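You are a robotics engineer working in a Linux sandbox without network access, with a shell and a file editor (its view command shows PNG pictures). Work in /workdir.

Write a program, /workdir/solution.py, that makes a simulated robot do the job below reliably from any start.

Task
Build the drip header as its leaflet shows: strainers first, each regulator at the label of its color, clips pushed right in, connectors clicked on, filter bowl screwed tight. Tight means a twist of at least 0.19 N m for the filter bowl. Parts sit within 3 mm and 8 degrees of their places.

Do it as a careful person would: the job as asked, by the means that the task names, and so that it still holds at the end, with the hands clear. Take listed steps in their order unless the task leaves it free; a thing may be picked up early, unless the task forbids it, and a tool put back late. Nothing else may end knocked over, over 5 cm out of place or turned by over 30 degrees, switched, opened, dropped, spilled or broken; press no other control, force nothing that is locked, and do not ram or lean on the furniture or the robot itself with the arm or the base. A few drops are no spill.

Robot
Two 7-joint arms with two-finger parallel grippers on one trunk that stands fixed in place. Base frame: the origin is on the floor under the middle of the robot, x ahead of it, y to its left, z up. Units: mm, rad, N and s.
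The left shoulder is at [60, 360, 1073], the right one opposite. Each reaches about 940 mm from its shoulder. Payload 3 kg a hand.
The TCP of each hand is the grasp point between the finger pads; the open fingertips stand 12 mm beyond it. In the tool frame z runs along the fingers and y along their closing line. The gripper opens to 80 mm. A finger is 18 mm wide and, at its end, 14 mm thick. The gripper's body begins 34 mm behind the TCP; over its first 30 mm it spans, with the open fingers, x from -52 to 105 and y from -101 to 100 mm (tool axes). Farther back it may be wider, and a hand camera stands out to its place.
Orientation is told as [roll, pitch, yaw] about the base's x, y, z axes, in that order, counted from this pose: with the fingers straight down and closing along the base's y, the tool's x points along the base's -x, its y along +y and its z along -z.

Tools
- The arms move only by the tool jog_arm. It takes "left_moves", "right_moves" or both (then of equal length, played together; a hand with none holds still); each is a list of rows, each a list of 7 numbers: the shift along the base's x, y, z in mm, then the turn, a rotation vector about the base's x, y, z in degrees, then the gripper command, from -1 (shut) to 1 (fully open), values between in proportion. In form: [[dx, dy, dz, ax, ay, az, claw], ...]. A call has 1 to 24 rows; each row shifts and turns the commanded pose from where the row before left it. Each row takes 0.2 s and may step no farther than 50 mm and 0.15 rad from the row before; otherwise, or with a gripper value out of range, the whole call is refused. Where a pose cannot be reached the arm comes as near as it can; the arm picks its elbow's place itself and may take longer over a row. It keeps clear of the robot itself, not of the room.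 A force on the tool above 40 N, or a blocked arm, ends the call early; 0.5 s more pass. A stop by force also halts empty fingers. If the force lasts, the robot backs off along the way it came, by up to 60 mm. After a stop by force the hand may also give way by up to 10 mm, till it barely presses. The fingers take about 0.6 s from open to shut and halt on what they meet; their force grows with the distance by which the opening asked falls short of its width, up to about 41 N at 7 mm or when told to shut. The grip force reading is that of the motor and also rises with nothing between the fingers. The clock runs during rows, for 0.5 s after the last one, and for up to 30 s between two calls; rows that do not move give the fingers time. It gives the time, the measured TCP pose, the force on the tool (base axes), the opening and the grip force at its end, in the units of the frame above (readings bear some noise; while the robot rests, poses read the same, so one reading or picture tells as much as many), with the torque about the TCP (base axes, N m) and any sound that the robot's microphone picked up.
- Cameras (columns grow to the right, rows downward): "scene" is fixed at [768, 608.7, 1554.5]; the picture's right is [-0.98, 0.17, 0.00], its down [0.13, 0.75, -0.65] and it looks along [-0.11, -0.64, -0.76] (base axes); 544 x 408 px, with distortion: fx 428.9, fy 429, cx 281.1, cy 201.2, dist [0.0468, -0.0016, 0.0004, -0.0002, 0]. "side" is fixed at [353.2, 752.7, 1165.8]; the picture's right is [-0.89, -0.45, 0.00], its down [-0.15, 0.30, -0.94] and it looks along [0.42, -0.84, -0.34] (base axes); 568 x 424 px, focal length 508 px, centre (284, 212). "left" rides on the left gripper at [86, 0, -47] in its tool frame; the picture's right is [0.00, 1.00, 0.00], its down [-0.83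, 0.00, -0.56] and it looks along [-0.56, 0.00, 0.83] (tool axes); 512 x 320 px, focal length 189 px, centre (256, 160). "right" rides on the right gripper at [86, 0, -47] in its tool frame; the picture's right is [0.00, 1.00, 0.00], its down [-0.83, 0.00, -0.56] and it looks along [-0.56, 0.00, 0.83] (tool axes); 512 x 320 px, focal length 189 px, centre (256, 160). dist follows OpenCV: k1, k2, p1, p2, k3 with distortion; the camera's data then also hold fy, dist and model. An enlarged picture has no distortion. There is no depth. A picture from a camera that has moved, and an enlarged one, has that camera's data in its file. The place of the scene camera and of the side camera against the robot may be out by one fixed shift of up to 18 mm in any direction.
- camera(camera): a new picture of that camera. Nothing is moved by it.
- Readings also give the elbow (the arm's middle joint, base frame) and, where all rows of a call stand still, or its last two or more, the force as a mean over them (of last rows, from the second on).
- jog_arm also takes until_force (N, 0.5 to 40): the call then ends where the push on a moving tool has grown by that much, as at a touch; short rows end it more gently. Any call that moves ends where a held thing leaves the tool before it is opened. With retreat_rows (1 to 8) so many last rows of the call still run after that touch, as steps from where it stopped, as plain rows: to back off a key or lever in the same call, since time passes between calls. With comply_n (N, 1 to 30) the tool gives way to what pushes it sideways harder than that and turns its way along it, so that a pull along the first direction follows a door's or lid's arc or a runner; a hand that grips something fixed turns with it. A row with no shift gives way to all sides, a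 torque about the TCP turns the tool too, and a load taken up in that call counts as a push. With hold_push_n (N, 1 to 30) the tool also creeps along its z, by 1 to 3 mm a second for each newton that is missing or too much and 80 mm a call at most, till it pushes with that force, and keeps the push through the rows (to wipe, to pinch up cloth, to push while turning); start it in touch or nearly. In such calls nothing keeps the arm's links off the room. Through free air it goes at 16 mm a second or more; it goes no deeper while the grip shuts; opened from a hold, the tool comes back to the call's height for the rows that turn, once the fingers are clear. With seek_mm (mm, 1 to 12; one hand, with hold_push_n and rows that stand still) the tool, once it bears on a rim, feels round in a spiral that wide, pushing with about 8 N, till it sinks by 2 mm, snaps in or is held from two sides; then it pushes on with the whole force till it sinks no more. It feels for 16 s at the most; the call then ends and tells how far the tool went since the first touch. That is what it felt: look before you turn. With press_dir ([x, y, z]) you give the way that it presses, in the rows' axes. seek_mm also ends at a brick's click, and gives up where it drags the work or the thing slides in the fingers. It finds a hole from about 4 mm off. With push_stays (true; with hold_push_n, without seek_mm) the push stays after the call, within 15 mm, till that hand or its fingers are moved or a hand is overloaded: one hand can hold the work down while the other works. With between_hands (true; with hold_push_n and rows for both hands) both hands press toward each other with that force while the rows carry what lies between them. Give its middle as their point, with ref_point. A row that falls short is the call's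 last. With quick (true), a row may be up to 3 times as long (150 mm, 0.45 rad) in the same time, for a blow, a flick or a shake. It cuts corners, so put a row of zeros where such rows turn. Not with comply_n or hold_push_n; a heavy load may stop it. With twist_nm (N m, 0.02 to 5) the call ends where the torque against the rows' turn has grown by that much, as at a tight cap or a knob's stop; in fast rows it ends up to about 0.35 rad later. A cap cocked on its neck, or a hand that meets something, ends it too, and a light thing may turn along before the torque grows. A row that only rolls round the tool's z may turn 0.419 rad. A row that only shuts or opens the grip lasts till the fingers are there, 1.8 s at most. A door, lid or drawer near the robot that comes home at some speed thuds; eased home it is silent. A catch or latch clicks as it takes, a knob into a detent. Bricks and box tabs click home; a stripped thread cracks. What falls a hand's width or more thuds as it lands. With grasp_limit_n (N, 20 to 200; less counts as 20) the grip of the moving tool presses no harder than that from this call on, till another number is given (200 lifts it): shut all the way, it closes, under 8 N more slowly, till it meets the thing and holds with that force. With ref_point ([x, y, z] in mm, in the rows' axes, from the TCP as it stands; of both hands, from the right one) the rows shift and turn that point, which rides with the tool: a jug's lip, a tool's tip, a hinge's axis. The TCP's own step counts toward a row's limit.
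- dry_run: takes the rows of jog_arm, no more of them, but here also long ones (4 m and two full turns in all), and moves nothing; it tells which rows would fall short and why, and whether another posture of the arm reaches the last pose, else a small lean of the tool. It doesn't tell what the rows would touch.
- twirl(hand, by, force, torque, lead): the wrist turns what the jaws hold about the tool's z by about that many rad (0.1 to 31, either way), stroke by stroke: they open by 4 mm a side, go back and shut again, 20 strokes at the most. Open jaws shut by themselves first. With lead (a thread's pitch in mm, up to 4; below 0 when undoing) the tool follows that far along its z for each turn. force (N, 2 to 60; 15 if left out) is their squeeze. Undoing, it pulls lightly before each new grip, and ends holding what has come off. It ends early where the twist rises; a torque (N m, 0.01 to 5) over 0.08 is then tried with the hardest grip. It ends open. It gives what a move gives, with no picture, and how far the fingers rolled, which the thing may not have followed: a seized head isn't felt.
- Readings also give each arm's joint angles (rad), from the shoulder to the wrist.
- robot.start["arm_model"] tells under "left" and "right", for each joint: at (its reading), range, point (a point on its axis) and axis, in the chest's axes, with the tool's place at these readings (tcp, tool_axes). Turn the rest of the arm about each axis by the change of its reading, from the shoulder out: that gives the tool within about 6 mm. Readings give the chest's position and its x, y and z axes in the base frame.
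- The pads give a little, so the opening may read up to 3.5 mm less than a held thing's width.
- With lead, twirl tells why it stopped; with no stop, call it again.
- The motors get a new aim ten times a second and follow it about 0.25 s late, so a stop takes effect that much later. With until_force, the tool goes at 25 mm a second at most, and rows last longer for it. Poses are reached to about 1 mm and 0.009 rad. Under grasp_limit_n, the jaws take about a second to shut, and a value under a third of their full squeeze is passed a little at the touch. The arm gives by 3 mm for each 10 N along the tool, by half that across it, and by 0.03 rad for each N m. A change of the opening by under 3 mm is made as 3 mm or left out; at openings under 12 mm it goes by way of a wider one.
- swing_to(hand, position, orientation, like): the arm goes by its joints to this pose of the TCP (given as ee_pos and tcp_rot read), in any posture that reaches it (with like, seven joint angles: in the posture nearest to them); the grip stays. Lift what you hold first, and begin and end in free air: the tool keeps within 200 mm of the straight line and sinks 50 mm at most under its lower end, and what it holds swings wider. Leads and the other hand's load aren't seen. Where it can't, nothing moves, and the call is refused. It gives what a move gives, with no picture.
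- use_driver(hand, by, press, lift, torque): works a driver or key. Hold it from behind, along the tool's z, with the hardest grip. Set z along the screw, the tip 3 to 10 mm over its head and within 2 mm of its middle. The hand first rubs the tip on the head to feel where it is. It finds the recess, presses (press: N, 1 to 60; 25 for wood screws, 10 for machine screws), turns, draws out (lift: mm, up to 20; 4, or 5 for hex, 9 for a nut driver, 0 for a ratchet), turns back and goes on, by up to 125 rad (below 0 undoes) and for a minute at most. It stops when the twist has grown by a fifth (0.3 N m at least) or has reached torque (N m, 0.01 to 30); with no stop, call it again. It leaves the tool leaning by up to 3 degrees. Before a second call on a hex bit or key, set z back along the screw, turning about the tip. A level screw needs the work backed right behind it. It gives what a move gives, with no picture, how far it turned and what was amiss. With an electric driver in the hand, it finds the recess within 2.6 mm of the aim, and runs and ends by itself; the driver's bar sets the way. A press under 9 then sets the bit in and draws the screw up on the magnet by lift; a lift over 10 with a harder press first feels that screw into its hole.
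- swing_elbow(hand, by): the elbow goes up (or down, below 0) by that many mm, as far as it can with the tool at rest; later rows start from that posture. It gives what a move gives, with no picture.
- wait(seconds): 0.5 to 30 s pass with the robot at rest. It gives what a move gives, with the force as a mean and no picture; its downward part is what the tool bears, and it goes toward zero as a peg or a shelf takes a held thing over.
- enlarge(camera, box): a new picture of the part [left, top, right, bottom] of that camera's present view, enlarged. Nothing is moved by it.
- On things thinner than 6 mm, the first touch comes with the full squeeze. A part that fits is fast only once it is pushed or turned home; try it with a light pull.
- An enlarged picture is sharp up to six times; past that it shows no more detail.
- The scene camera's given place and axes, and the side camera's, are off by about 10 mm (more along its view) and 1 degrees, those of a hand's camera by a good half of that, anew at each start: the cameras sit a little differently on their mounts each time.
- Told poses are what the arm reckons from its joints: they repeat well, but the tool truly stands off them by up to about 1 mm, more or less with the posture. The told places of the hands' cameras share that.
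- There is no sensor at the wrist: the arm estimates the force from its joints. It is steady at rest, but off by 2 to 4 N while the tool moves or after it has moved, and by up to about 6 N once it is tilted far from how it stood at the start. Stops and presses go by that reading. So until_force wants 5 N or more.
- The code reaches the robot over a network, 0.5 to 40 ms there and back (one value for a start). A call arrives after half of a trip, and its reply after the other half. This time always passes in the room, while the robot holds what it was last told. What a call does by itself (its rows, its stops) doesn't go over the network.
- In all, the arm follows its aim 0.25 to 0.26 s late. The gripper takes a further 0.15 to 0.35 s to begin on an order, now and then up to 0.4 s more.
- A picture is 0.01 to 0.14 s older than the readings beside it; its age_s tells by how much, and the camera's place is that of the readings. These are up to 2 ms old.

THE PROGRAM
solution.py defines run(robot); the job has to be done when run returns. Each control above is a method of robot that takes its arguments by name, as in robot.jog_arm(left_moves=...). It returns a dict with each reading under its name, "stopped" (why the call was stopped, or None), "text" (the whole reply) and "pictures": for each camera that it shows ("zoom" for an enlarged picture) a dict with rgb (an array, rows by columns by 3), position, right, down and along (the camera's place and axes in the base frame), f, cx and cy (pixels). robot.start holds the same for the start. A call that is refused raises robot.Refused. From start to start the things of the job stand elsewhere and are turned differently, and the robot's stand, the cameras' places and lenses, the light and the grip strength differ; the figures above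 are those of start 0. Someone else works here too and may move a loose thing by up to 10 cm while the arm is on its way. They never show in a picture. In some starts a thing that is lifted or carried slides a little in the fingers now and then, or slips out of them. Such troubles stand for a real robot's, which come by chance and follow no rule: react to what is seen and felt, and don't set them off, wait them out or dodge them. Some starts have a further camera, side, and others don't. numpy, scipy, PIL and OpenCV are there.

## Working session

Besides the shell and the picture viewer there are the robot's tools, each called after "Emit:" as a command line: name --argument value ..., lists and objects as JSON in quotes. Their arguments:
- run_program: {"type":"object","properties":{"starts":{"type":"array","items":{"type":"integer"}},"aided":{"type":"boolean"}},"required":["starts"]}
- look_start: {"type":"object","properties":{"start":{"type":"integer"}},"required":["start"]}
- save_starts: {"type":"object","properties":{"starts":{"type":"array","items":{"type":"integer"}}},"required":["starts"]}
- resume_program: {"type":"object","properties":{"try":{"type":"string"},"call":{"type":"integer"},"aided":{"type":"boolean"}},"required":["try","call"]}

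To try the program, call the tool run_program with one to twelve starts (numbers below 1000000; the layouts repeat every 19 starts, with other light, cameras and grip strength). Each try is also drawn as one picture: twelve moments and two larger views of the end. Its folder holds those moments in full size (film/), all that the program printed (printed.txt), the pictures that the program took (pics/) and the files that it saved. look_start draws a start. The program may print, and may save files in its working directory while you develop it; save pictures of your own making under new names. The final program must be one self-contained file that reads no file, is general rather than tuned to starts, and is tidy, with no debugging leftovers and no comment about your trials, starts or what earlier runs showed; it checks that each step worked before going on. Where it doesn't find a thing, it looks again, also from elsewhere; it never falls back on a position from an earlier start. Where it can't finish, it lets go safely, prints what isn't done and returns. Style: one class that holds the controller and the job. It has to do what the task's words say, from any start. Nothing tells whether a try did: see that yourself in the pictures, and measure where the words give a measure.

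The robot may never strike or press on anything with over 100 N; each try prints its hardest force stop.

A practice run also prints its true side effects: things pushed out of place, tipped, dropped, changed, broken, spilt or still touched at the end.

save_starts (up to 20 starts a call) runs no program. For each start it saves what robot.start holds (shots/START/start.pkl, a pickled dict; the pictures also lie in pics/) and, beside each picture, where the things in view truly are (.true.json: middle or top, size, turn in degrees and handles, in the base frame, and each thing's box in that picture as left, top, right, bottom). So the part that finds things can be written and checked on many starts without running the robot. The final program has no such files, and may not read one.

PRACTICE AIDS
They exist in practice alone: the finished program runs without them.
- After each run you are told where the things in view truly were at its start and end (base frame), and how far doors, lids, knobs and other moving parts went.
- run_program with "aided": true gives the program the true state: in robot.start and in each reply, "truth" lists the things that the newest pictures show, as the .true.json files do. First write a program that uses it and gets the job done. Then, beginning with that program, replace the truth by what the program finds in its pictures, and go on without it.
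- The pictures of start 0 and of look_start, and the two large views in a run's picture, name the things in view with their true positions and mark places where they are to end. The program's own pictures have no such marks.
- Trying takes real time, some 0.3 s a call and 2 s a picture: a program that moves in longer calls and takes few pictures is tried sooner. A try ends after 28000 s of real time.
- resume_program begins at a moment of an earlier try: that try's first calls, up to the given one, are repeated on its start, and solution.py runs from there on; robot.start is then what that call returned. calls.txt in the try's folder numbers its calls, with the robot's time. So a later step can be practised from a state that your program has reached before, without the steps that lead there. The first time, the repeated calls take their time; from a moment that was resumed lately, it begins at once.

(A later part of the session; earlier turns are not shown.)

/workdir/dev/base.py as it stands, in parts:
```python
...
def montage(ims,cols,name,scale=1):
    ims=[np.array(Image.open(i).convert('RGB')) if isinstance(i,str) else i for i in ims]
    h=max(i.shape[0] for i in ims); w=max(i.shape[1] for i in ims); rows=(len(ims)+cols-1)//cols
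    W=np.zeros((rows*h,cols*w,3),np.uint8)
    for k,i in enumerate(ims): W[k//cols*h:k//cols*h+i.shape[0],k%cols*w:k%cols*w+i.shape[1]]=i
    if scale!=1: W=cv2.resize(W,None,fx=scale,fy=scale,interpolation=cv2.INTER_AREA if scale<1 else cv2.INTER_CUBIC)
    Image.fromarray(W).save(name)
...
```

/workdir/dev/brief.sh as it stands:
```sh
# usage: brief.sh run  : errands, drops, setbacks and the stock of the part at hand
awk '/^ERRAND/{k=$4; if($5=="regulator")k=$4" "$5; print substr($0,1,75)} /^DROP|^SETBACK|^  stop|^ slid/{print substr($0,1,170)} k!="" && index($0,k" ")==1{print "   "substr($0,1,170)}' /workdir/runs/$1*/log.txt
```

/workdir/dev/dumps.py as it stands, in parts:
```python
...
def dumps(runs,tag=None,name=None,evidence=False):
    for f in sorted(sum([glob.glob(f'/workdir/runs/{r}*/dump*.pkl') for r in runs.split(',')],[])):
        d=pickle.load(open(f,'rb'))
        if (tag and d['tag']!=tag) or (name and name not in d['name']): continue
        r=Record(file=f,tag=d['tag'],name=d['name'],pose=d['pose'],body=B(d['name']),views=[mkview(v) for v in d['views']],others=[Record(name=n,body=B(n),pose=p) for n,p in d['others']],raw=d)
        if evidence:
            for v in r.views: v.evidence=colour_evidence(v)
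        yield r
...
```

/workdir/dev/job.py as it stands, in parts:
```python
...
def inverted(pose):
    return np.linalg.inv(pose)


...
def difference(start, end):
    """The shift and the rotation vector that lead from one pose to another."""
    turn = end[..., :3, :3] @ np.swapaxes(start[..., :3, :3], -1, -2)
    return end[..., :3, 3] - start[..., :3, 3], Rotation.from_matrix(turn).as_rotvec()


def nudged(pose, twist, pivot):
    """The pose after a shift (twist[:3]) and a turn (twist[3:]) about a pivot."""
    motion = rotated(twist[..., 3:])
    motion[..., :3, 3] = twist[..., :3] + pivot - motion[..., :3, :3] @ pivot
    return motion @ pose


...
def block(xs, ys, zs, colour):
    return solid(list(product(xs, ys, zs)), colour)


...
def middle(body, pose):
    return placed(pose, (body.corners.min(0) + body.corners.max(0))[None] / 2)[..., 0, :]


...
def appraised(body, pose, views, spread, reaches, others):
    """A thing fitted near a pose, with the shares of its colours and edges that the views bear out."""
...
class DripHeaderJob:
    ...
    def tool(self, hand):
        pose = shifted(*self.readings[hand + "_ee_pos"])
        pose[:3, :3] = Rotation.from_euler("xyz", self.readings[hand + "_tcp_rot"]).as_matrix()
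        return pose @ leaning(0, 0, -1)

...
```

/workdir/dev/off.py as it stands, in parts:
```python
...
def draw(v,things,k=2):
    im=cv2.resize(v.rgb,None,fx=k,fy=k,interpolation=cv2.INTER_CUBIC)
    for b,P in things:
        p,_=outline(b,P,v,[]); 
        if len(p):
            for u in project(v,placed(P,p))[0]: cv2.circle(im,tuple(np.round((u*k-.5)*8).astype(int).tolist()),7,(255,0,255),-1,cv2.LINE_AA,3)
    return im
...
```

Emit:
run_program --starts '[52,39,43,72,45,29]'

```text
start 52: the program ran to its end; ended at 2040 s after 994 calls; force stops 0; side effects: none; picture: runs/028_start52/film.png
truly, at the start (base frame, mm): mesh strainer middle [748.0, 128.0, 769.0], turned -1.0 degrees; green flow regulator middle [887.0, -332.0, 781.0], turned -90.0 degrees; locking clip middle [757.0, 194.0, 749.0], turned -11.0 degrees; mesh strainer middle [712.0, 249.0, 769.0], turned 168.0 degrees; red flow regulator middle [823.0, -268.0, 781.0], turned -90.0 degrees; locking clip middle [706.0, 26.0, 749.0], turned 74.0 degrees; mesh strainer middle [766.0, 314.0, 769.0], turned -111.0 degrees; yellow flow regulator middle [935.0, -230.0, 754.0], turned 180.0 degrees; locking clip middle [756.0, -33.0, 749.0], turned -84.0 degrees; mesh strainer middle [689.0, 403.0, 769.0], turned -69.0 degrees; blue flow regulator middle [839.0, -423.0, 777.0], turned 179.0 degrees; locking clip middle [682.0, -149.0, 749.0], turned -158.0 degrees; filter screen middle [677.0, 126.0, 770.0], turned -84.0 degrees; hose connector middle [779.0, -190.0, 753.0], turned -176.0 degrees; hose connector middle [705.0, -223.0, 753.0], turned -81.0 degrees; hose connector middle [716.0, -325.0, 753.0], turned 160.0 degrees
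truly, at the end (base frame, mm): mesh strainer middle [876.0, -20.0, 813.0], turned -11.0 degrees; green flow regulator middle [875.0, 45.0, 840.0], turned -97.0 degrees; locking clip middle [863.0, 45.0, 825.0], turned -88.0 degrees; mesh strainer middle [875.0, -85.0, 813.0], turned 150.0 degrees; red flow regulator middle [875.0, -20.0, 840.0], turned -73.0 degrees; locking clip middle [862.0, -85.0, 825.0], turned -90.0 degrees; mesh strainer middle [875.0, -150.0, 813.0], turned -33.0 degrees; yellow flow regulator middle [875.0, -85.0, 840.0], turned 158.0 degrees; locking clip middle [863.0, -150.0, 825.0], turned -90.0 degrees; mesh strainer middle [875.0, 45.0, 813.0], turned 80.0 degrees; blue flow regulator middle [875.0, -150.0, 840.0], turned -168.0 degrees; locking clip middle [862.0, -19.0, 825.0], turned -91.0 degrees; filter screen middle [874.0, 135.0, 838.0], turned 134.0 degrees; hose connector middle [875.0, -85.0, 881.0], turned 147.0 degrees; hose connector middle [875.0, 45.0, 881.0], turned 99.0 degrees; hose connector middle [875.0, -20.0, 881.0], turned 97.0 degrees
Setback: the right arm was stopped: stopped in row 6 (right hand): the held thing left the tool; the commanded pose is now the measured one
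Setback: the connector is not where it was
The drip header is built.

start 39: the program ran to its end; ended at 1311 s after 664 calls; force stops 0; side effects: none; picture: runs/028_start39/film.png
truly, at the start (base frame, mm): mesh strainer middle [624.0, 98.0, 769.0], turned 1.0 degrees; green flow regulator middle [694.0, -417.0, 777.0], turned 55.0 degrees; locking clip middle [686.0, 130.0, 749.0], turned 125.0 degrees; mesh strainer middle [704.0, 239.0, 769.0], turned -93.0 degrees; red flow regulator middle [773.0, -268.0, 781.0], turned -90.0 degrees; locking clip middle [692.0, 14.0, 749.0], turned 155.0 degrees; mesh strainer middle [722.0, 291.0, 769.0], turned 138.0 degrees; yellow flow regulator middle [903.0, -243.0, 777.0], turned 121.0 degrees; locking clip middle [686.0, -95.0, 749.0], turned -75.0 degrees; mesh strainer middle [677.0, 372.0, 769.0], turned 46.0 degrees; blue flow regulator middle [773.0, -332.0, 781.0], turned -90.0 degrees; locking clip middle [749.0, -120.0, 749.0], turned 9.0 degrees; filter screen middle [651.0, 231.0, 770.0], turned -72.0 degrees; hose connector middle [646.0, -170.0, 753.0], turned -40.0 degrees; hose connector middle [649.0, -239.0, 753.0], turned 160.0 degrees; hose connector middle [703.0, -218.0, 762.0], turned -90.0 degrees
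truly, at the end (base frame, mm): mesh strainer middle [825.0, 45.0, 813.0], turned -178.0 degrees; green flow regulator middle [825.0, 45.0, 840.0], turned -127.0 degrees; locking clip middle [812.0, 44.0, 825.0], turned -90.0 degrees; mesh strainer middle [825.0, -150.0, 813.0], turned -102.0 degrees; red flow regulator middle [825.0, -20.0, 840.0], turned -64.0 degrees; locking clip middle [813.0, -20.0, 825.0], turned -90.0 degrees; mesh strainer middle [825.0, -85.0, 813.0], turned -98.0 degrees; yellow flow regulator middle [825.0, -84.0, 840.0], turned 154.0 degrees; locking clip middle [813.0, -150.0, 825.0], turned -90.0 degrees; mesh strainer middle [826.0, -20.0, 813.0], turned -159.0 degrees; blue flow regulator middle [825.0, -151.0, 840.0], turned 33.0 degrees; locking clip middle [813.0, -85.0, 825.0], turned -90.0 degrees; filter screen middle [825.0, 135.0, 838.0], turned 111.0 degrees; hose connector middle [825.0, 45.0, 881.0], turned 101.0 degrees; hose connector middle [825.0, -151.0, 881.0], turned 110.0 degrees; hose connector middle [825.0, -20.0, 881.0], turned 92.0 degrees
Setback: the connector is not in the fingers
The drip header is built.

start 43: the program ran to its end; ended at 1335 s after 669 calls; force stops 0; side effects: none; picture: runs/028_start43/film.png
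truly, at the start (base frame, mm): mesh strainer middle [618.0, 148.0, 769.0], turned -48.0 degrees; green flow regulator middle [877.0, -350.0, 777.0], turned 45.0 degrees; locking clip middle [683.0, 108.0, 749.0], turned 50.0 degrees; mesh strainer middle [630.0, 190.0, 769.0], turned 167.0 degrees; red flow regulator middle [723.0, -268.0, 781.0], turned -90.0 degrees; locking clip middle [655.0, 43.0, 749.0], turned 75.0 degrees; mesh strainer middle [739.0, 317.0, 769.0], turned 166.0 degrees; yellow flow regulator middle [787.0, -268.0, 781.0], turned -90.0 degrees; locking clip middle [608.0, -42.0, 749.0], turned 140.0 degrees; mesh strainer middle [715.0, 265.0, 769.0], turned 94.0 degrees; blue flow regulator middle [723.0, -332.0, 781.0], turned -90.0 degrees; locking clip middle [571.0, -169.0, 749.0], turned 165.0 degrees; filter screen middle [730.0, 416.0, 770.0], turned 21.0 degrees; hose connector middle [641.0, -120.0, 753.0], turned 127.0 degrees; hose connector middle [636.0, -220.0, 753.0], turned 0.0 degrees; hose connector middle [585.0, -284.0, 753.0], turned -141.0 degrees
truly, at the end (base frame, mm): mesh strainer middle [775.0, 45.0, 813.0], turned 137.0 degrees; green flow regulator middle [775.0, 45.0, 840.0], turned 42.0 degrees; locking clip middle [762.0, 45.0, 825.0], turned -89.0 degrees; mesh strainer middle [775.0, -20.0, 813.0], turned -28.0 degrees; red flow regulator middle [775.0, -21.0, 840.0], turned 28.0 degrees; locking clip middle [762.0, -150.0, 825.0], turned -89.0 degrees; mesh strainer middle [775.0, -150.0, 813.0], turned -137.0 degrees; yellow flow regulator middle [775.0, -85.0, 840.0], turned -85.0 degrees; locking clip middle [762.0, -85.0, 825.0], turned -90.0 degrees; mesh strainer middle [775.0, -86.0, 813.0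], turned -135.0 degrees; blue flow regulator middle [775.0, -151.0, 840.0], turned 136.0 degrees; locking clip middle [763.0, -20.0, 825.0], turned -91.0 degrees; filter screen middle [774.0, 135.0, 838.0], turned 123.0 degrees; hose connector middle [775.0, -151.0, 881.0], turned -160.0 degrees; hose connector middle [775.0, -85.0, 881.0], turned -160.0 degrees; hose connector middle [775.0, 45.0, 881.0], turned 79.0 degrees
Setback: the bowl is not where it was
The drip header is built.

start 72: the program ran to its end; ended at 1195 s after 585 calls; force stops 0; side effects: none; picture: runs/028_start72/film.png
truly, at the start (base frame, mm): mesh strainer middle [723.0, 210.0, 769.0], turned 14.0 degrees; green flow regulator middle [935.0, -224.0, 777.0], turned -35.0 degrees; locking clip middle [623.0, 234.0, 749.0], turned 10.0 degrees; mesh strainer middle [746.0, 340.0, 769.0], turned -27.0 degrees; red flow regulator middle [758.0, -113.0, 777.0], turned 36.0 degrees; locking clip middle [659.0, 157.0, 749.0], turned -78.0 degrees; mesh strainer middle [666.0, 373.0, 769.0], turned -60.0 degrees; yellow flow regulator middle [940.0, -172.0, 777.0], turned 175.0 degrees; locking clip middle [700.0, 89.0, 749.0], turned 133.0 degrees; mesh strainer middle [638.0, 528.0, 769.0], turned 104.0 degrees; blue flow regulator middle [754.0, -301.0, 761.0], turned 5.0 degrees; locking clip middle [710.0, 0.0, 749.0], turned -93.0 degrees; filter screen middle [679.0, 214.0, 770.0], turned 179.0 degrees; hose connector middle [733.0, -44.0, 753.0], turned -116.0 degrees; hose connector middle [657.0, -106.0, 753.0], turned 47.0 degrees; hose connector middle [638.0, -203.0, 753.0], turned -152.0 degrees
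truly, at the end (base frame, mm): mesh strainer middle [825.0, -50.0, 813.0], turned -24.0 degrees; green flow regulator middle [825.0, 145.0, 840.0], turned -42.0 degrees; locking clip middle [813.0, 80.0, 825.0], turned -90.0 degrees; mesh strainer middle [825.0, 81.0, 813.0], turned -171.0 degrees; red flow regulator middle [825.0, 81.0, 840.0], turned 64.0 degrees; locking clip middle [813.0, 15.0, 825.0], turned -91.0 degrees; mesh strainer middle [825.0, 145.0, 813.0], turned 106.0 degrees; yellow flow regulator middle [825.0, 15.0, 840.0], turned -167.0 degrees; locking clip middle [812.0, -50.0, 825.0], turned -89.0 degrees; mesh strainer middle [825.0, 15.0, 813.0], turned -117.0 degrees; blue flow regulator middle [824.0, -50.0, 840.0], turned 124.0 degrees; locking clip middle [813.0, 145.0, 825.0], turned -90.0 degrees; filter screen middle [824.0, 235.0, 838.0], turned -1.0 degrees; hose connector middle [824.0, -50.0, 881.0], turned 109.0 degrees; hose connector middle [825.0, 145.0, 881.0], turned 100.0 degrees; hose connector middle [825.0, 15.0, 881.0], turned 120.0 degrees
Setback: the left arm was stopped: stopped in row 5 (left hand): the held thing left the tool; the commanded pose is now the measured one
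The drip header is built.

start 45: the program ran to its end; ended at 1374 s after 696 calls; force stops 0; side effects: none; picture: runs/028_start45/film.png
truly, at the start (base frame, mm): mesh strainer middle [577.0, 65.0, 769.0], turned 155.0 degrees; green flow regulator middle [814.0, -459.0, 777.0], turned -102.0 degrees; locking clip middle [643.0, 77.0, 749.0], turned -134.0 degrees; mesh strainer middle [751.0, 236.0, 769.0], turned -88.0 degrees; red flow regulator middle [723.0, -318.0, 781.0], turned -90.0 degrees; locking clip middle [616.0, -11.0, 749.0], turned -98.0 degrees; mesh strainer middle [613.0, 172.0, 769.0], turned -89.0 degrees; yellow flow regulator middle [864.0, -251.0, 754.0], turned -21.0 degrees; locking clip middle [588.0, -73.0, 749.0], turned 2.0 degrees; mesh strainer middle [702.0, 260.0, 769.0], turned 139.0 degrees; blue flow regulator middle [748.0, -477.0, 754.0], turned -2.0 degrees; locking clip middle [587.0, -165.0, 749.0], turned 35.0 degrees; filter screen middle [831.0, 331.0, 770.0], turned -171.0 degrees; hose connector middle [671.0, -156.0, 753.0], turned -56.0 degrees; hose connector middle [640.0, -291.0, 753.0], turned -3.0 degrees; hose connector middle [583.0, -258.0, 753.0], turned 179.0 degrees
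truly, at the end (base frame, mm): mesh strainer middle [775.0, -70.0, 813.0], turned -21.0 degrees; green flow regulator middle [775.0, -5.0, 840.0], turned -71.0 degrees; locking clip middle [762.0, -5.0, 825.0], turned -90.0 degrees; mesh strainer middle [775.0, -135.0, 813.0], turned -126.0 degrees; red flow regulator middle [775.0, -71.0, 840.0], turned 137.0 degrees; locking clip middle [762.0, -70.0, 825.0], turned -90.0 degrees; mesh strainer middle [775.0, -5.0, 813.0], turned -110.0 degrees; yellow flow regulator middle [776.0, -135.0, 840.0], turned 88.0 degrees; locking clip middle [762.0, -136.0, 825.0], turned -90.0 degrees; mesh strainer middle [775.0, -200.0, 813.0], turned 66.0 degrees; blue flow regulator middle [775.0, -200.0, 840.0], turned 178.0 degrees; locking clip middle [763.0, -200.0, 825.0], turned -90.0 degrees; filter screen middle [774.0, 85.0, 838.0], turned -109.0 degrees; hose connector middle [775.0, -71.0, 881.0], turned 80.0 degrees; hose connector middle [775.0, -200.0, 881.0], turned -161.0 degrees; hose connector middle [775.0, -5.0, 881.0], turned 121.0 degrees
Setback: the strainer does not go into its place
Setback: the bowl is not where it was
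The drip header is built.

start 29: the program ran to its end; ended at 1174 s after 601 calls; force stops 0; side effects: none; picture: runs/028_start29/film.png
truly, at the start (base frame, mm): mesh strainer middle [671.0, 54.0, 769.0], turned 41.0 degrees; green flow regulator middle [874.0, -347.0, 777.0], turned -27.0 degrees; locking clip middle [604.0, 111.0, 749.0], turned -35.0 degrees; mesh strainer middle [621.0, 182.0, 769.0], turned -95.0 degrees; red flow regulator middle [691.0, -271.0, 777.0], turned -19.0 degrees; locking clip middle [601.0, 40.0, 749.0], turned -81.0 degrees; mesh strainer middle [703.0, 339.0, 769.0], turned -75.0 degrees; yellow flow regulator middle [763.0, -226.0, 777.0], turned 57.0 degrees; locking clip middle [644.0, -40.0, 749.0], turned 68.0 degrees; mesh strainer middle [726.0, 432.0, 769.0], turned 128.0 degrees; blue flow regulator middle [723.0, -332.0, 781.0], turned -90.0 degrees; locking clip middle [650.0, -114.0, 749.0], turned -100.0 degrees; filter screen middle [666.0, 154.0, 770.0], turned 16.0 degrees; hose connector middle [620.0, -170.0, 753.0], turned 11.0 degrees; hose connector middle [558.0, -258.0, 753.0], turned 80.0 degrees; hose connector middle [657.0, -346.0, 762.0], turned -60.0 degrees
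truly, at the end (base frame, mm): mesh strainer middle [776.0, 45.0, 813.0], turned 35.0 degrees; green flow regulator middle [775.0, 45.0, 840.0], turned -26.0 degrees; locking clip middle [763.0, 45.0, 825.0], turned -90.0 degrees; mesh strainer middle [776.0, -20.0, 813.0], turned 72.0 degrees; red flow regulator middle [775.0, -20.0, 840.0], turned 114.0 degrees; locking clip middle [762.0, -85.0, 825.0], turned -90.0 degrees; mesh strainer middle [776.0, -151.0, 813.0], turned 16.0 degrees; yellow flow regulator middle [775.0, -85.0, 840.0], turned -41.0 degrees; locking clip middle [763.0, -20.0, 825.0], turned -90.0 degrees; mesh strainer middle [775.0, -86.0, 813.0], turned -127.0 degrees; blue flow regulator middle [775.0, -150.0, 840.0], turned 140.0 degrees; locking clip middle [763.0, -150.0, 825.0], turned -89.0 degrees; filter screen middle [774.0, 135.0, 838.0], turned -171.0 degrees; hose connector middle [775.0, 45.0, 881.0], turned 99.0 degrees; hose connector middle [775.0, -150.0, 881.0], turned -162.0 degrees; hose connector middle [775.0, -20.0, 881.0], turned 135.0 degrees
The drip header is built.
```

```bash
cd /workdir; sh dev/brief.sh 028_start52 | cut -c1-110; grep -n -A22 -B22 "SETBACK" runs/028_start45/log.txt | cut -c1-200 | head -90
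```

```text
ERRAND 98.3 insert strainer right 0.11 -65.0 6.8 [748.72 127.59 795.81] [ 0
ERRAND 162.3 insert strainer right 2.79 -130.0 6.8 [712.02 249.16 795.81] [
ERRAND 200.9 insert strainer left 0.02 0.0 6.8 [688.77 403.35 795.81] [-0.5
ERRAND 242.3 set_down strainer left 2.09 [750.    90.   740.81] 6.8 [766.05
ERRAND 287.1 insert strainer right 0.02 -195.0 6.8 [750.18  90.36 795.95] [
ERRAND 331.0 insert green regulator right 3.88 0.0 26 [ 884.13 -335.91  790
ERRAND 367.9 insert red regulator right 0.02 -65.0 26 [ 819.69 -269.75  790
ERRAND 408.2 insert blue regulator right 0.02 -195.0 26 [ 835.54 -423.98  7
ERRAND 446.8 drag yellow regulator right 15.26 [ 933.8  -358.34  755.81] 80
   yellow regulator 1 [ 931. -324.  754.] 0.00 0.64/0.66
ERRAND 531.8 set_down yellow regulator right 9.26 [ 750.   -393.    755.81]
  stop 572.2 stopped in row 6 (right hand): the held thing left the tool; the commanded pose is now the measur
SETBACK 572.2 the right arm was stopped: stopped in row 6 (right hand): the held thing left the tool; the comm
   yellow regulator 1 [ 948. -346.  754.] 0.00 0.76/0.71
ERRAND 633.6 drag yellow regulator right 66.29 [ 998.05 -382.27  755.81] 80
   yellow regulator 1 [ 966. -363.  753.] 0.00 0.68/0.75
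ERRAND 733.2 drag yellow regulator right 63.42 [ 963.69 -361.28  755.81] 80
   yellow regulator 1 [ 935. -332.  753.] 0.00 0.62/0.61
ERRAND 837.1 drag yellow regulator right 63.24 [ 976.35 -378.43  755.81] 80
   yellow regulator 1 [ 943. -358.  754.] 0.00 0.77/0.74
ERRAND 940.0 drag yellow regulator right 60.8 [ 950.47 -367.36  755.81] 0 [
   yellow regulator 1 [ 927. -338.  754.] 0.00 0.73/0.67
ERRAND 1042.3 drag yellow regulator right 34.48 [ 953.98 -398.79  755.81] 0
   yellow regulator 1 [ 939. -365.  754.] 0.00 0.66/0.71
ERRAND 1142.0 set_down yellow regulator right 17.43 [ 770.   -393.    755.8
ERRAND 1196.1 insert yellow regulator right 0.75 -130.0 26 [ 770.43 -439.89
ERRAND 1235.2 insert clip right 0.15 -195.0 11.6 [734.52 -36.26 757.61] [ 0
ERRAND 1274.5 insert clip right 0.23 -65.0 11.6 [ 674.14 -129.79  757.61] [
ERRAND 1311.5 set_down clip right 3.15 [ 710.   -149.85  740.81] 11.6 [726.
ERRAND 1344.6 insert clip right 0.15 -130.0 11.6 [ 709.69 -127.52  757.4 ] 
ERRAND 1377.9 set_down clip left 7.39 [729.87  -9.92 740.81] 23 [753.14 177
ERRAND 1419.3 insert clip left 0.12 0.0 11.6 [710.81   1.31 757.93] [ 0.5  
ERRAND 1455.7 insert connector right 0.72 -65.0 26.9 [ 713.58 -331.68  757.
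ERRAND 1498.6 insert connector right 2.73 0.0 26.9 [ 711.02 -223.55  757.76
ERRAND 1543.5 set_down connector right 8.58 [ 719.   -390.95  754.26] 44 [ 
ERRAND 1583.7 insert connector right 0.58 -130.0 26.9 [ 727.92 -406.23  757
ERRAND 1620.3 set_down connector right 14.26 [ 719.   -369.05  754.26] 44 [
SETBACK 1630.6 the connector is not where it was
   connector 1 [ 724. -291.  753.] 0.00 0.61/0.61
ERRAND 1688.7 insert connector right 0.84 -195.0 26.9 [ 726.57 -295.55  757
ERRAND 1729.4 insert screen left 0.03 90.0 29.5 [678.09 124.   785.81] [-0.
ERRAND 1769.0 set_down bowl left 7.87 [810.   287.25 766.61] 51.5 [859.86 3
ERRAND 1809.3 insert bowl left 0.66 90.0 48 [810.44 354.97 768.67] [-0.   -
54- base [ 0.51  0.55 -0.3 ] 0.89
55- eased 38.93 [-1.8  0.6 -3.2]
56- grip 5.8 38.2
57- held [-0.2  -0.04  0.15] [ 0.14 -1.45 -0.1 ] 0.9
58- base [ 0.44  0.31 -0.27] 0.89
59- eased 41.97 [0.5 1.2 0.5]
60- grip 5.8 38.3
61- held [ 0.06 -0.   -0.1 ] [-0.01 -0.2   0.01] 0.88
62- base [ 0.43  0.33 -0.21] 0.88
63- eased 42.64 [-0.9  2.3  1.4]
64- grip 5.6 37.7
65- held [-0.06 -0.03  0.03] [ 0.03 -0.16 -0.02] 0.89
66- base [ 0.43 -0.04 -0.14] 0.91
67- eased 41.7 [ 0.1  1.5 -1.3]
68- grip 5.6 38.2
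69- held [-0.05 -0.02 -0.09] [ 0.02  0.83 -0.02] 0.89
70- base [ 0.27 -0.66  0.12] 0.88
71- eased 26.81 [-1.4  2.6  0.1]
72- grip 5.8 38.4
73- held [-0.25  0.17  0.11] [-0.26 -2.07  0.18] 0.89
74- base [ 0.41  0.35 -0.11] 0.88
75- eased 42.1 [ 0.9  0.3 -0.5]
76:SETBACK 316.5 the strainer does not go into its place
77- seated 0.5:-0.36/0.58 4.4:-0.38/0.49 8.9:-0.41/0.63 15.0:-0.44/0.57 [-0.29 -0.06  0.46] [-0.    0.01 -0.  ]
78-green regulator 1 [ 814. -459.  777.] 1.00 0.74/0.66
79-red regulator 1 [ 723. -318.  782.] 1.00 0.67/0.72
80-yellow regulator 1 [ 864. -250.  754.] 0.00 0.73/0.62
81-blue regulator 1 [ 748. -478.  754.] 0.00 0.81/0.61
82-connector 4 [ 650. -362.  754.] 0.00 0.56/0.63 [ 671. -156.  753.] 0.00 0.73/0.52 [ 641. -291.  753.] 0.00 0.67/0.55 [ 584. -258.  752.] 0.00 0.66/0.53
83-bowl 1 [815. 230. 783.] 1.00 0.80/0.67
84-screen 1 [832. 330. 771.] 1.00 0.60/0.74
85-clip 4 [643.  77. 749.] 1.00 0.82/0.84 [616. -11. 749.] 1.00 0.86/0.81 [588. -73. 749.] 1.00 0.80/0.81 [ 587. -165.  749.] 1.00 0.86/0.77
86-strainer 2 [751. 236. 770.] 1.00 0.79/0.69 [ 651. -449.  771.] 1.00 0.64/0.64
87-ERRAND 391.2 insert strainer right 0.02 -195.0 6.8 [ 650.54 -448.76  797.12] [-0.57  0.08 -0.82] [ 0.56  0.1  -0.82]
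88- hover [-0.32 -1.07 -0.68] [-0. -0.  0.] 0.71 0.93
89- hover [-0.14 -1.14 -1.08] [-0.   -0.01 -0.  ] 0.81 0.94
90- grip 5.4 38.0
91- grip 5.4 37.6
92- held [-0.36  0.83 -0.01] [-0.02  0.27 -0.01] 0.95
93- base [-0.1  -0.03  0.46] 0.8
94- eased 5.95 [-1.8  4.4  0.1]
95- seated 0.2:0.26/0.81 4.4:0.28/0.85 10.2:0.10/0.70 14.3:0.11/0.67 [0.9  0.22 0.23] [-0.   -0.01  0.  ]
96-ERRAND 457.8 insert strainer left 0.11 -130.0 6.8 [750.73 236.05 794.91] [ 0.57  0.06 -0.82] [ 0.5  -0.29 -0.82]
97- hover [-0.4  -0.15 -0.24] [-0.  0. -0.] 0.71 0.94
98- hover [-0.52 -0.09 -0.26] [-0.    0.01  0.  ] 0.79 0.96
--
225- hover [-0.   -0.6  -2.28] [-0.01  0.   -0.02] 0.68 0.89
226- hover [-0.08 -0.67 -2.5 ] [-0.01  0.   -0.01] 0.76 0.92
227- grip 26.0 37.9
228- grip 26.0 37.9
229- held [-0.13 -0.21  0.4 ] [ 0.05  0.12 -0.05] 0.88
230- base [ 0.81 -0.2  -0.63] 0.4
231- base [-0.01 -0.12 -0.08] 0.83
232- eased 11.02 [1.8 2.1 0.7]
233- pushed 0.06 [1.8 1.4 2.1] ['heard: snap']
234- seated -0.1:0.61/0.95 5.7:0.47/0.70 9.4:0.33/0.48 14.4:0.29/0.43 [ 0.99 -0.88 -0.08] [-0.01 -0.   -0.  ]
235-ERRAND 1042.4 insert screen left 0.12 90.0 29.5 [831.33 332.33 784.91] [ 0.08 -0.57 -0.82] [ 0.54 -0.2  -0.82]
236- hover [ 0.13  0.42 -0.38] [-0.   -0.01 -0.  ] 0.53 0.96
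237- hover [-0.31  0.31 -0.68] [-0. -0. -0.] 0.58 0.95
238- grip 28.8 38.0
239- grip 28.8 37.3
240- held [ 0.71  0.04 -0.77] [ 0.06 -2.34  0.04] 0.84
241- base [-0.26 -0.25 -0.09] 0.87
242- eased 1.51 [0.5 1.3 4.3]
243- pushed 1.34 [0.1 0.2 0.4] []
244- seated -0.3:0.74/0.96 2.3:0.72/0.96 8.1:0.63/0.84 14.5:0.61/0.73 [-1.14 -0.21 -0.27] [-0.    0.01  0.  ]
245-ERRAND 1085.0 insert bowl left 0.02 90.0 48 [815.28 230.   807.91] [ 0.57 -0.04 -0.82] [ 0.54 -0.2  -0.82]
246- hover [ 0.88 -1.98  0.06] [-0.03 -0.    0.  ] -0.73 0.16
247:SETBACK 1087.7 the bowl is not where it was
248- seated 0.1:-0.20/0.60 4.0:-0.20/0.67 10.0:-0.21/0.65 15.3:-0.22/0.60 [ 1.92 -0.6   0.09] [-0.02 -0.04  0.  ]
249-bowl 1 [904. 208. 782.] 1.00 0.66/0.66
250-ERRAND 1149.0 insert bowl left 0.02 90.0 48 [904.4  208.03 807.91] [ 0.57 -0.03 -0.82] [ 0.54 -0.2  -0.82]
251- hover [-0.91  1.08 -0.49] [ 0.02  0.01 -0.  ] 0.5 0.87
252- hover [-1.33  1.32 -0.96] [ 0.02  0.02 -0.01] 0.5 0.82
253- grip 48.6 38.7
254- grip 48.6 37.9
255- held [-0.27  0.57  1.37] [-0.68  0.05 -0.5 ] 0.9
256- base [ 0.05 -0.18 -0.33] 0.85
257- eased 0.47 [-0.4 -0.9  1.6]
258- seated 0.8:0.39/0.92 3.8:0.30/0.87 8.9:0.31/0.88 14.2:0.27/0.84 [-0.2   1.34  0.84] [0.01 0.   0.01]
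259-stroke 5.04 left 17 [ 0.34 -0.03 -0.94] [ 0.03 -0.34 -0.94] -0.34
260- turn 80.13 80.13 False [-0.14  0.15  0.19] []
261- turn 80.09 160.21 False [ 0.14 -0.25 -0.04] []
262- turn 80.17 240.38 False [ 0.03 -0.1   0.1 ] []
263- turn 79.89 320.27 False [ 0.26 -0.21  0.08] []
264- turn 80.3 400.57 False [0.05 0.34 0.04] []
265- turn 79.97 480.55 False [ 0.25 -0.12 -0.01] []
266- turn 79.92 560.46 False [0.09 0.02 0.06] []
267- turn 80.01 640.47 False [-0.08  0.13  0.18] []
268- turn 79.97 720.44 False [ 0.16 -0.34  0.01] []
```

View /workdir/runs/028_start52/film.png

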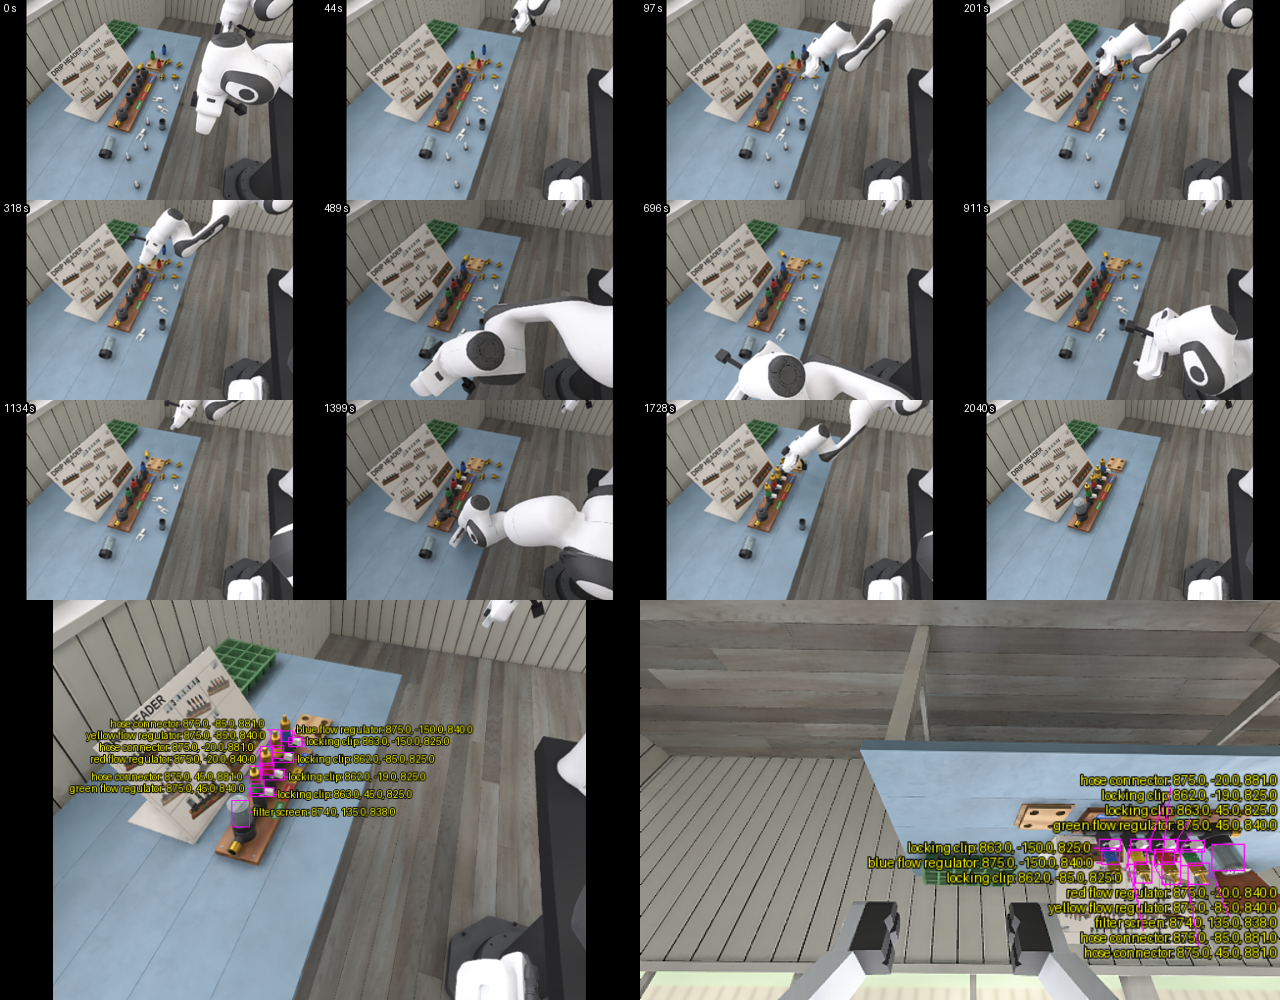

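```bash
cd /workdir && sed -n 1,60p runs/028_start45/log.txt | cut -c1-200; cat > /tmp/t.py <<'E'
from dumps import *
ims=[]
R=list(dumps('028_start45',None,'strainer'))
print([(r.file[-7:-4],r.tag) for r in R])
for r in R[6:18]:
    v=r.views[-1]; ims.append(draw(v,[(r.body,r.pose)],1))
montage(ims,3,'/tmp/a.png')
E
dev/py /tmp/t.py
```

```text
header left 9 [774.96  -4.97 739.65] 0.85
header right 9 [774.88  -4.82 740.16] 0.83
('green', 'red', 'yellow', 'blue')
rack [ 754.96 -349.45  739.91] 0.69 0.59
green regulator 1 [ 814. -459.  777.] 1.00 0.74/0.72
red regulator 1 [ 723. -318.  781.] 1.00 0.67/0.75
yellow regulator 1 [ 864. -250.  754.] 0.00 0.51/0.64
blue regulator 1 [ 748. -478.  754.] 0.00 0.81/0.73
connector 4 [ 583. -258.  753.] 0.00 0.70/0.68 [ 640. -291.  753.] 0.00 0.58/0.64 [ 671. -156.  753.] 0.00 0.58/0.61 [ 650. -362.  754.] 0.00 0.50/0.65
bowl 1 [815. 230. 783.] 1.00 0.69/0.71
screen 1 [832. 331. 770.] 1.00 0.57/0.85
clip 4 [643.  77. 749.] 1.00 0.87/0.87 [616. -11. 749.] 1.00 0.75/0.88 [588. -73. 749.] 1.00 0.88/0.80 [ 587. -165.  749.] 1.00 0.83/0.80
strainer 4 [751. 236. 769.] 1.00 0.80/0.78 [703. 260. 769.] 1.00 0.77/0.76 [614. 172. 770.] 1.00 0.74/0.74 [577.  65. 770.] 1.00 0.71/0.75
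ERRAND 116.1 insert strainer right 0.02 0.0 6.8 [613.53 172.04 794.91] [ 0.43  0.38 -0.82] [ 0.54  0.2  -0.82]
 hover [-0.49 -0.11 -0.19] [-0.  0.  0.] 0.69 0.94
 hover [-0.57 -0.07  0.08] [-0.  0.  0.] 0.8 0.95
 grip 5.6 37.8
 grip 5.6 38.2
 held [-0.37 -0.17  0.23] [ 0.29 -0.05  0.19] 0.97
 base [-0.37  0.    0.04] 0.88
 eased 6.06 [ 0.1  0.6 -3.8]
 seated 0.6:0.29/0.87 4.4:0.30/0.94 10.3:0.14/0.74 14.5:0.13/0.74 [0.16 0.22 0.63] [-0. -0.  0.]
ERRAND 177.5 insert strainer left 0.02 -65.0 6.8 [577.33  64.89 794.91] [-0.48  0.32 -0.82] [ 0.5  -0.29 -0.82]
 hover [ 0.62  0.17 -0.17] [-0. -0. -0.] 0.72 0.92
 hover [ 0.51  0.06 -0.11] [-0.   -0.    0.01] 0.8 0.94
 grip 5.6 37.8
 grip 5.6 37.7
 held [ 0.03 -0.14  0.18] [-0.08 -0.19 -0.05] 0.96
 base [0.04 0.41 0.26] 0.88
 eased 6.2 [ 0.7 -0.6  1.1]
 seated 0.9:0.27/0.82 4.6:0.28/0.82 8.8:0.21/0.82 14.9:0.05/0.71 [0.08 0.22 0.94] [-0.    0.01 -0.  ]
ERRAND 224.5 insert strainer right 3.05 -195.0 6.8 [702.59 259.61 794.91] [ 0.52  0.48 -0.71] [-0.24  0.66 -0.71]
 hover [0.38 0.48 0.07] [ 0.01 -0.01  0.  ] 0.55 0.96
 hover [0.74 0.95 0.14] [ 0.02 -0.01 -0.  ] 0.73 0.93
 grip 5.6 37.6
 grip 5.6 38.4
 held [-0.29 -0.01  1.03] [ 0.   -5.95  0.01] 0.9
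 base [ 0.27  0.22 -0.14] 0.89
 eased 41.53 [2.3 1.8 2.9]
 grip 5.6 38.0
 held [ 0.14 -0.01 -0.13] [-0.04 -0.39  0.03] 0.88
 base [ 0.31  0.49 -0.35] 0.91
 eased 41.87 [-1.7  1.1  1.5]
 grip 5.6 37.8
 held [-0.04  0.11  0.01] [-0.02 -0.1   0.02] 0.9
 base [ 0.44  0.29 -0.09] 0.89
 eased 42.14 [-1.8  2.1  0.7]
 grip 5.6 37.7
 held [-0.03 -0.02  0.07] [ 0.06  0.19 -0.05] 0.88
 base [ 0.55  0.21 -0.14] 0.92
 eased 41.44 [-0.3  1.2 -1.4]
 grip 5.8 37.3
 held [ 0.06  0.06 -0.11] [-0.15  0.41  0.12] 0.88
 base [ 0.51  0.55 -0.3 ] 0.89
 eased 38.93 [-1.8  0.6 -3.2]
 grip 5.8 38.2
 held [-0.2  -0.04  0.15] [ 0.14 -1.45 -0.1 ] 0.9
 base [ 0.44  0.31 -0.27] 0.89
 eased 41.97 [0.5 1.2 0.5]
 grip 5.8 38.3
[('001', 'hover'), ('002', 'held'), ('003', 'seated'), ('004', 'hover'), ('005', 'held'), ('006', 'seated'), ('007', 'hover'), ('008', 'held'), ('009', 'held'), ('010', 'held'), ('011', 'held'), ('012', 'held'), ('013', 'held'), ('014', 'held'), ('015', 'held'), ('016', 'held'), ('017', 'held'), ('018', 'seated'), ('019', 'hover'), ('020', 'held'), ('021', 'seated'), ('022', 'hover'), ('023', 'held'), ('024', 'seated')]
```

View /tmp/a.png

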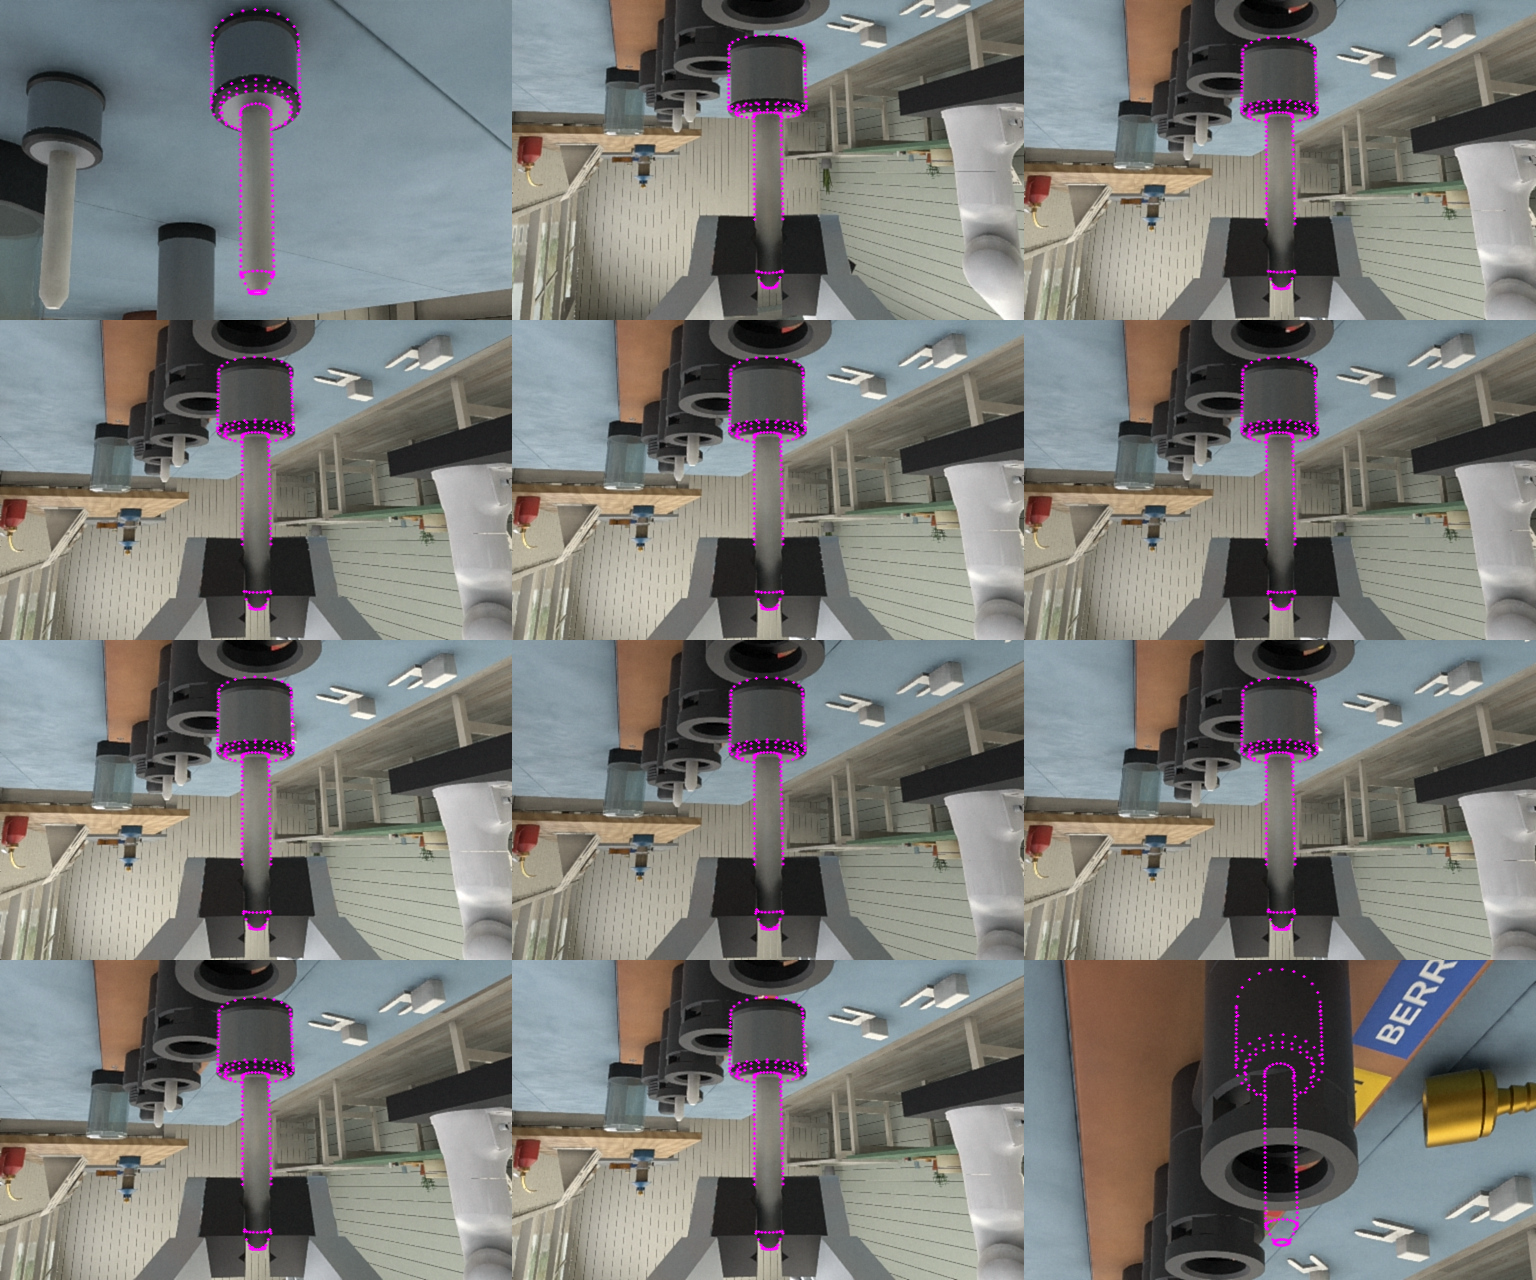

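```bash
cd /workdir && cat > /tmp/t.py <<'E'
from dumps import *
ims=[]
R=[r for r in dumps('028_start45','held','strainer',True)]
for r in R[2:5]:
    v=r.views[-1]; tool=v.tool; axes=tool[:3,:3].T
    play = np.block([[np.diag([2, 0.5, 2]) @ axes, np.zeros((3, 3))],[np.zeros((3, 3)), np.diag(np.radians([0.5, 4, 0.5])) @ axes]])
    fit=appraised(r.body,r.pose,[v],play,(2.5,1.5,1,.7,.7),r.others)
    print((inverted(tool)@r.pose).round(2)[:3,2:].T, fit.edges)
    for a in (-9,-6,-3,0,3,6,9):
        st=nudged(r.pose,np.r_[0,0,0,np.radians(a)*axes[1]],tool[:3,3])
        f=appraised(r.body,st,[v],play,(1,.7,.7),r.others); f2=appraised(r.body,st,[v],play,(2.5,1.5,1,.7,.7),r.others)
        print('  ',a,*[(axes @ (middle(r.body, f.pose) - middle(r.body, r.pose)), np.degrees(axes @ difference(r.pose, f.pose)[1]), round(f.edges,2)) for f in (f,f2)])
    for T in ([],[(r.body,r.pose)],[(r.body,fit.pose)]):
        ims.append(draw(v,T,5)[100:800,1000:1560])
montage(ims[:6],3,'/tmp/a.png')
E
dev/py /tmp/t.py
```

```text
[[-0.71  0.   -0.71]
 [39.26 -0.14 39.08]] 0.907608695652174
   -9 (array([-2.73, -0.03,  2.33]), array([ 0.07, -5.55, -0.06]), np.float64(0.86)) (array([-2.56, -0.03,  2.2 ]), array([ 0.12, -4.48, -0.12]), np.float64(0.86))
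   -6 (array([-2.6 , -0.04,  2.19]), array([ 0.11, -4.45, -0.1 ]), np.float64(0.86)) (array([-0.33, -0.01,  1.09]), array([ 0.01, -6.32, -0.01]), np.float64(0.9))
   -3 (array([-1.15, -0.02,  0.78]), array([ 0.06,  0.49, -0.07]), np.float64(0.92)) (array([-0.3 , -0.  ,  1.06]), array([-0.01, -6.11,  0.01]), np.float64(0.9))
   0 (array([-1.01, -0.02,  0.67]), array([ 0.06,  0.65, -0.06]), np.float64(0.93)) (array([-0.29,  0.  ,  1.03]), array([-0.01, -5.95,  0.02]), np.float64(0.91))
   3 (array([-0.33,  0.07,  0.04]), array([-0.08,  2.35,  0.08]), np.float64(0.88)) (array([-0.95, -0.02,  0.58]), array([ 0.07,  0.87, -0.07]), np.float64(0.93))
   6 (array([ 2.42,  0.27, -2.61]), array([-0.33,  8.45,  0.39]), np.float64(0.83)) (array([ 1.79,  0.27, -2.02]), array([-0.24,  7.46,  0.28]), np.float64(0.82))
   9 (array([ 2.6 ,  0.32, -2.83]), array([-0.4 ,  8.84,  0.46]), np.float64(0.85)) (array([ 2.5 ,  0.29, -2.73]), array([-0.3 ,  8.72,  0.35]), np.float64(0.82))
[[-0.63  0.   -0.78]
 [36.72 -0.15 42.13]] 0.8858695652173914
   -9 (array([-2.32,  0.01,  1.3 ]), array([-0.27, -4.17,  0.22]), np.float64(0.82)) (array([-0.93, -0.01,  0.6 ]), array([-0.06, -5.59,  0.05]), np.float64(0.84))
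   -6 (array([-0.89, -0.02,  0.56]), array([-0.06, -5.29,  0.05]), np.float64(0.84)) (array([-0.11, -0.03,  0.09]), array([-0.  , -2.57,  0.  ]), np.float64(0.87))
   -3 (array([-0.18, -0.03,  0.09]), array([ 0.01, -2.79, -0.01]), np.float64(0.89)) (array([ 0.05, -0.01, -0.06]), array([-0.04, -1.44,  0.03]), np.float64(0.88))
   0 (array([ 0.14, -0.01, -0.13]), array([-0.05, -0.36,  0.04]), np.float64(0.89)) (array([ 0.14, -0.02, -0.13]), array([-0.04, -0.37,  0.03]), np.float64(0.89))
   3 (array([ 0.18, -0.03, -0.16]), array([ 0.  ,  0.1 , -0.01]), np.float64(0.89)) (array([ 0.18, -0.02, -0.17]), array([-0.02,  0.02,  0.01]), np.float64(0.88))
   6 (array([ 0.51, -0.02, -0.36]), array([-0.02,  1.59,  0.02]), np.float64(0.86)) (array([ 0.21, -0.03, -0.2 ]), array([ 0.01,  0.32, -0.01]), np.float64(0.89))
   9 (array([ 1.17, -0.06, -1.05]), array([ 0.06,  4.29, -0.06]), np.float64(0.83)) (array([ 0.34, -0.03, -0.28]), array([0.  , 1.08, 0.  ]), np.float64(0.88))
[[-0.62  0.   -0.78]
 [36.7  -0.13 42.12]] 0.8804347826086957
   -9 (array([-2.14,  0.16,  1.28]), array([-0.15, -4.46,  0.12]), np.float64(0.84)) (array([-1.09,  0.14,  0.78]), array([-0.13, -5.97,  0.09]), np.float64(0.83))
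   -6 (array([-1.2 ,  0.14,  0.83]), array([-0.13, -5.97,  0.09]), np.float64(0.86)) (array([-0.18,  0.11,  0.15]), array([-0.02, -1.47,  0.02]), np.float64(0.87))
   -3 (array([-0.63,  0.12,  0.44]), array([-0.03, -3.7 ,  0.02]), np.float64(0.84)) (array([-0.09,  0.12,  0.07]), array([-0.05, -0.48,  0.04]), np.float64(0.89))
   0 (array([-0.04,  0.1 ,  0.01]), array([-0.02, -0.12,  0.02]), np.float64(0.88)) (array([-0.04,  0.11,  0.01]), array([-0.02, -0.11,  0.02]), np.float64(0.88))
   3 (array([-0.04,  0.11,  0.03]), array([-0.04,  0.32,  0.03]), np.float64(0.89)) (array([-0.03,  0.11, -0.  ]), array([-0.02,  0.12,  0.01]), np.float64(0.89))
   6 (array([ 0.74,  0.12, -0.62]), array([-0.07,  3.41,  0.06]), np.float64(0.89)) (array([-0.01,  0.11, -0.01]), array([-0.05,  0.57,  0.04]), np.float64(0.89))
   9 (array([ 1.03,  0.12, -0.91]), array([-0.05,  4.53,  0.05]), np.float64(0.88)) (array([ 0.65,  0.13, -0.53]), array([-0.09,  3.22,  0.08]), np.float64(0.89))
```

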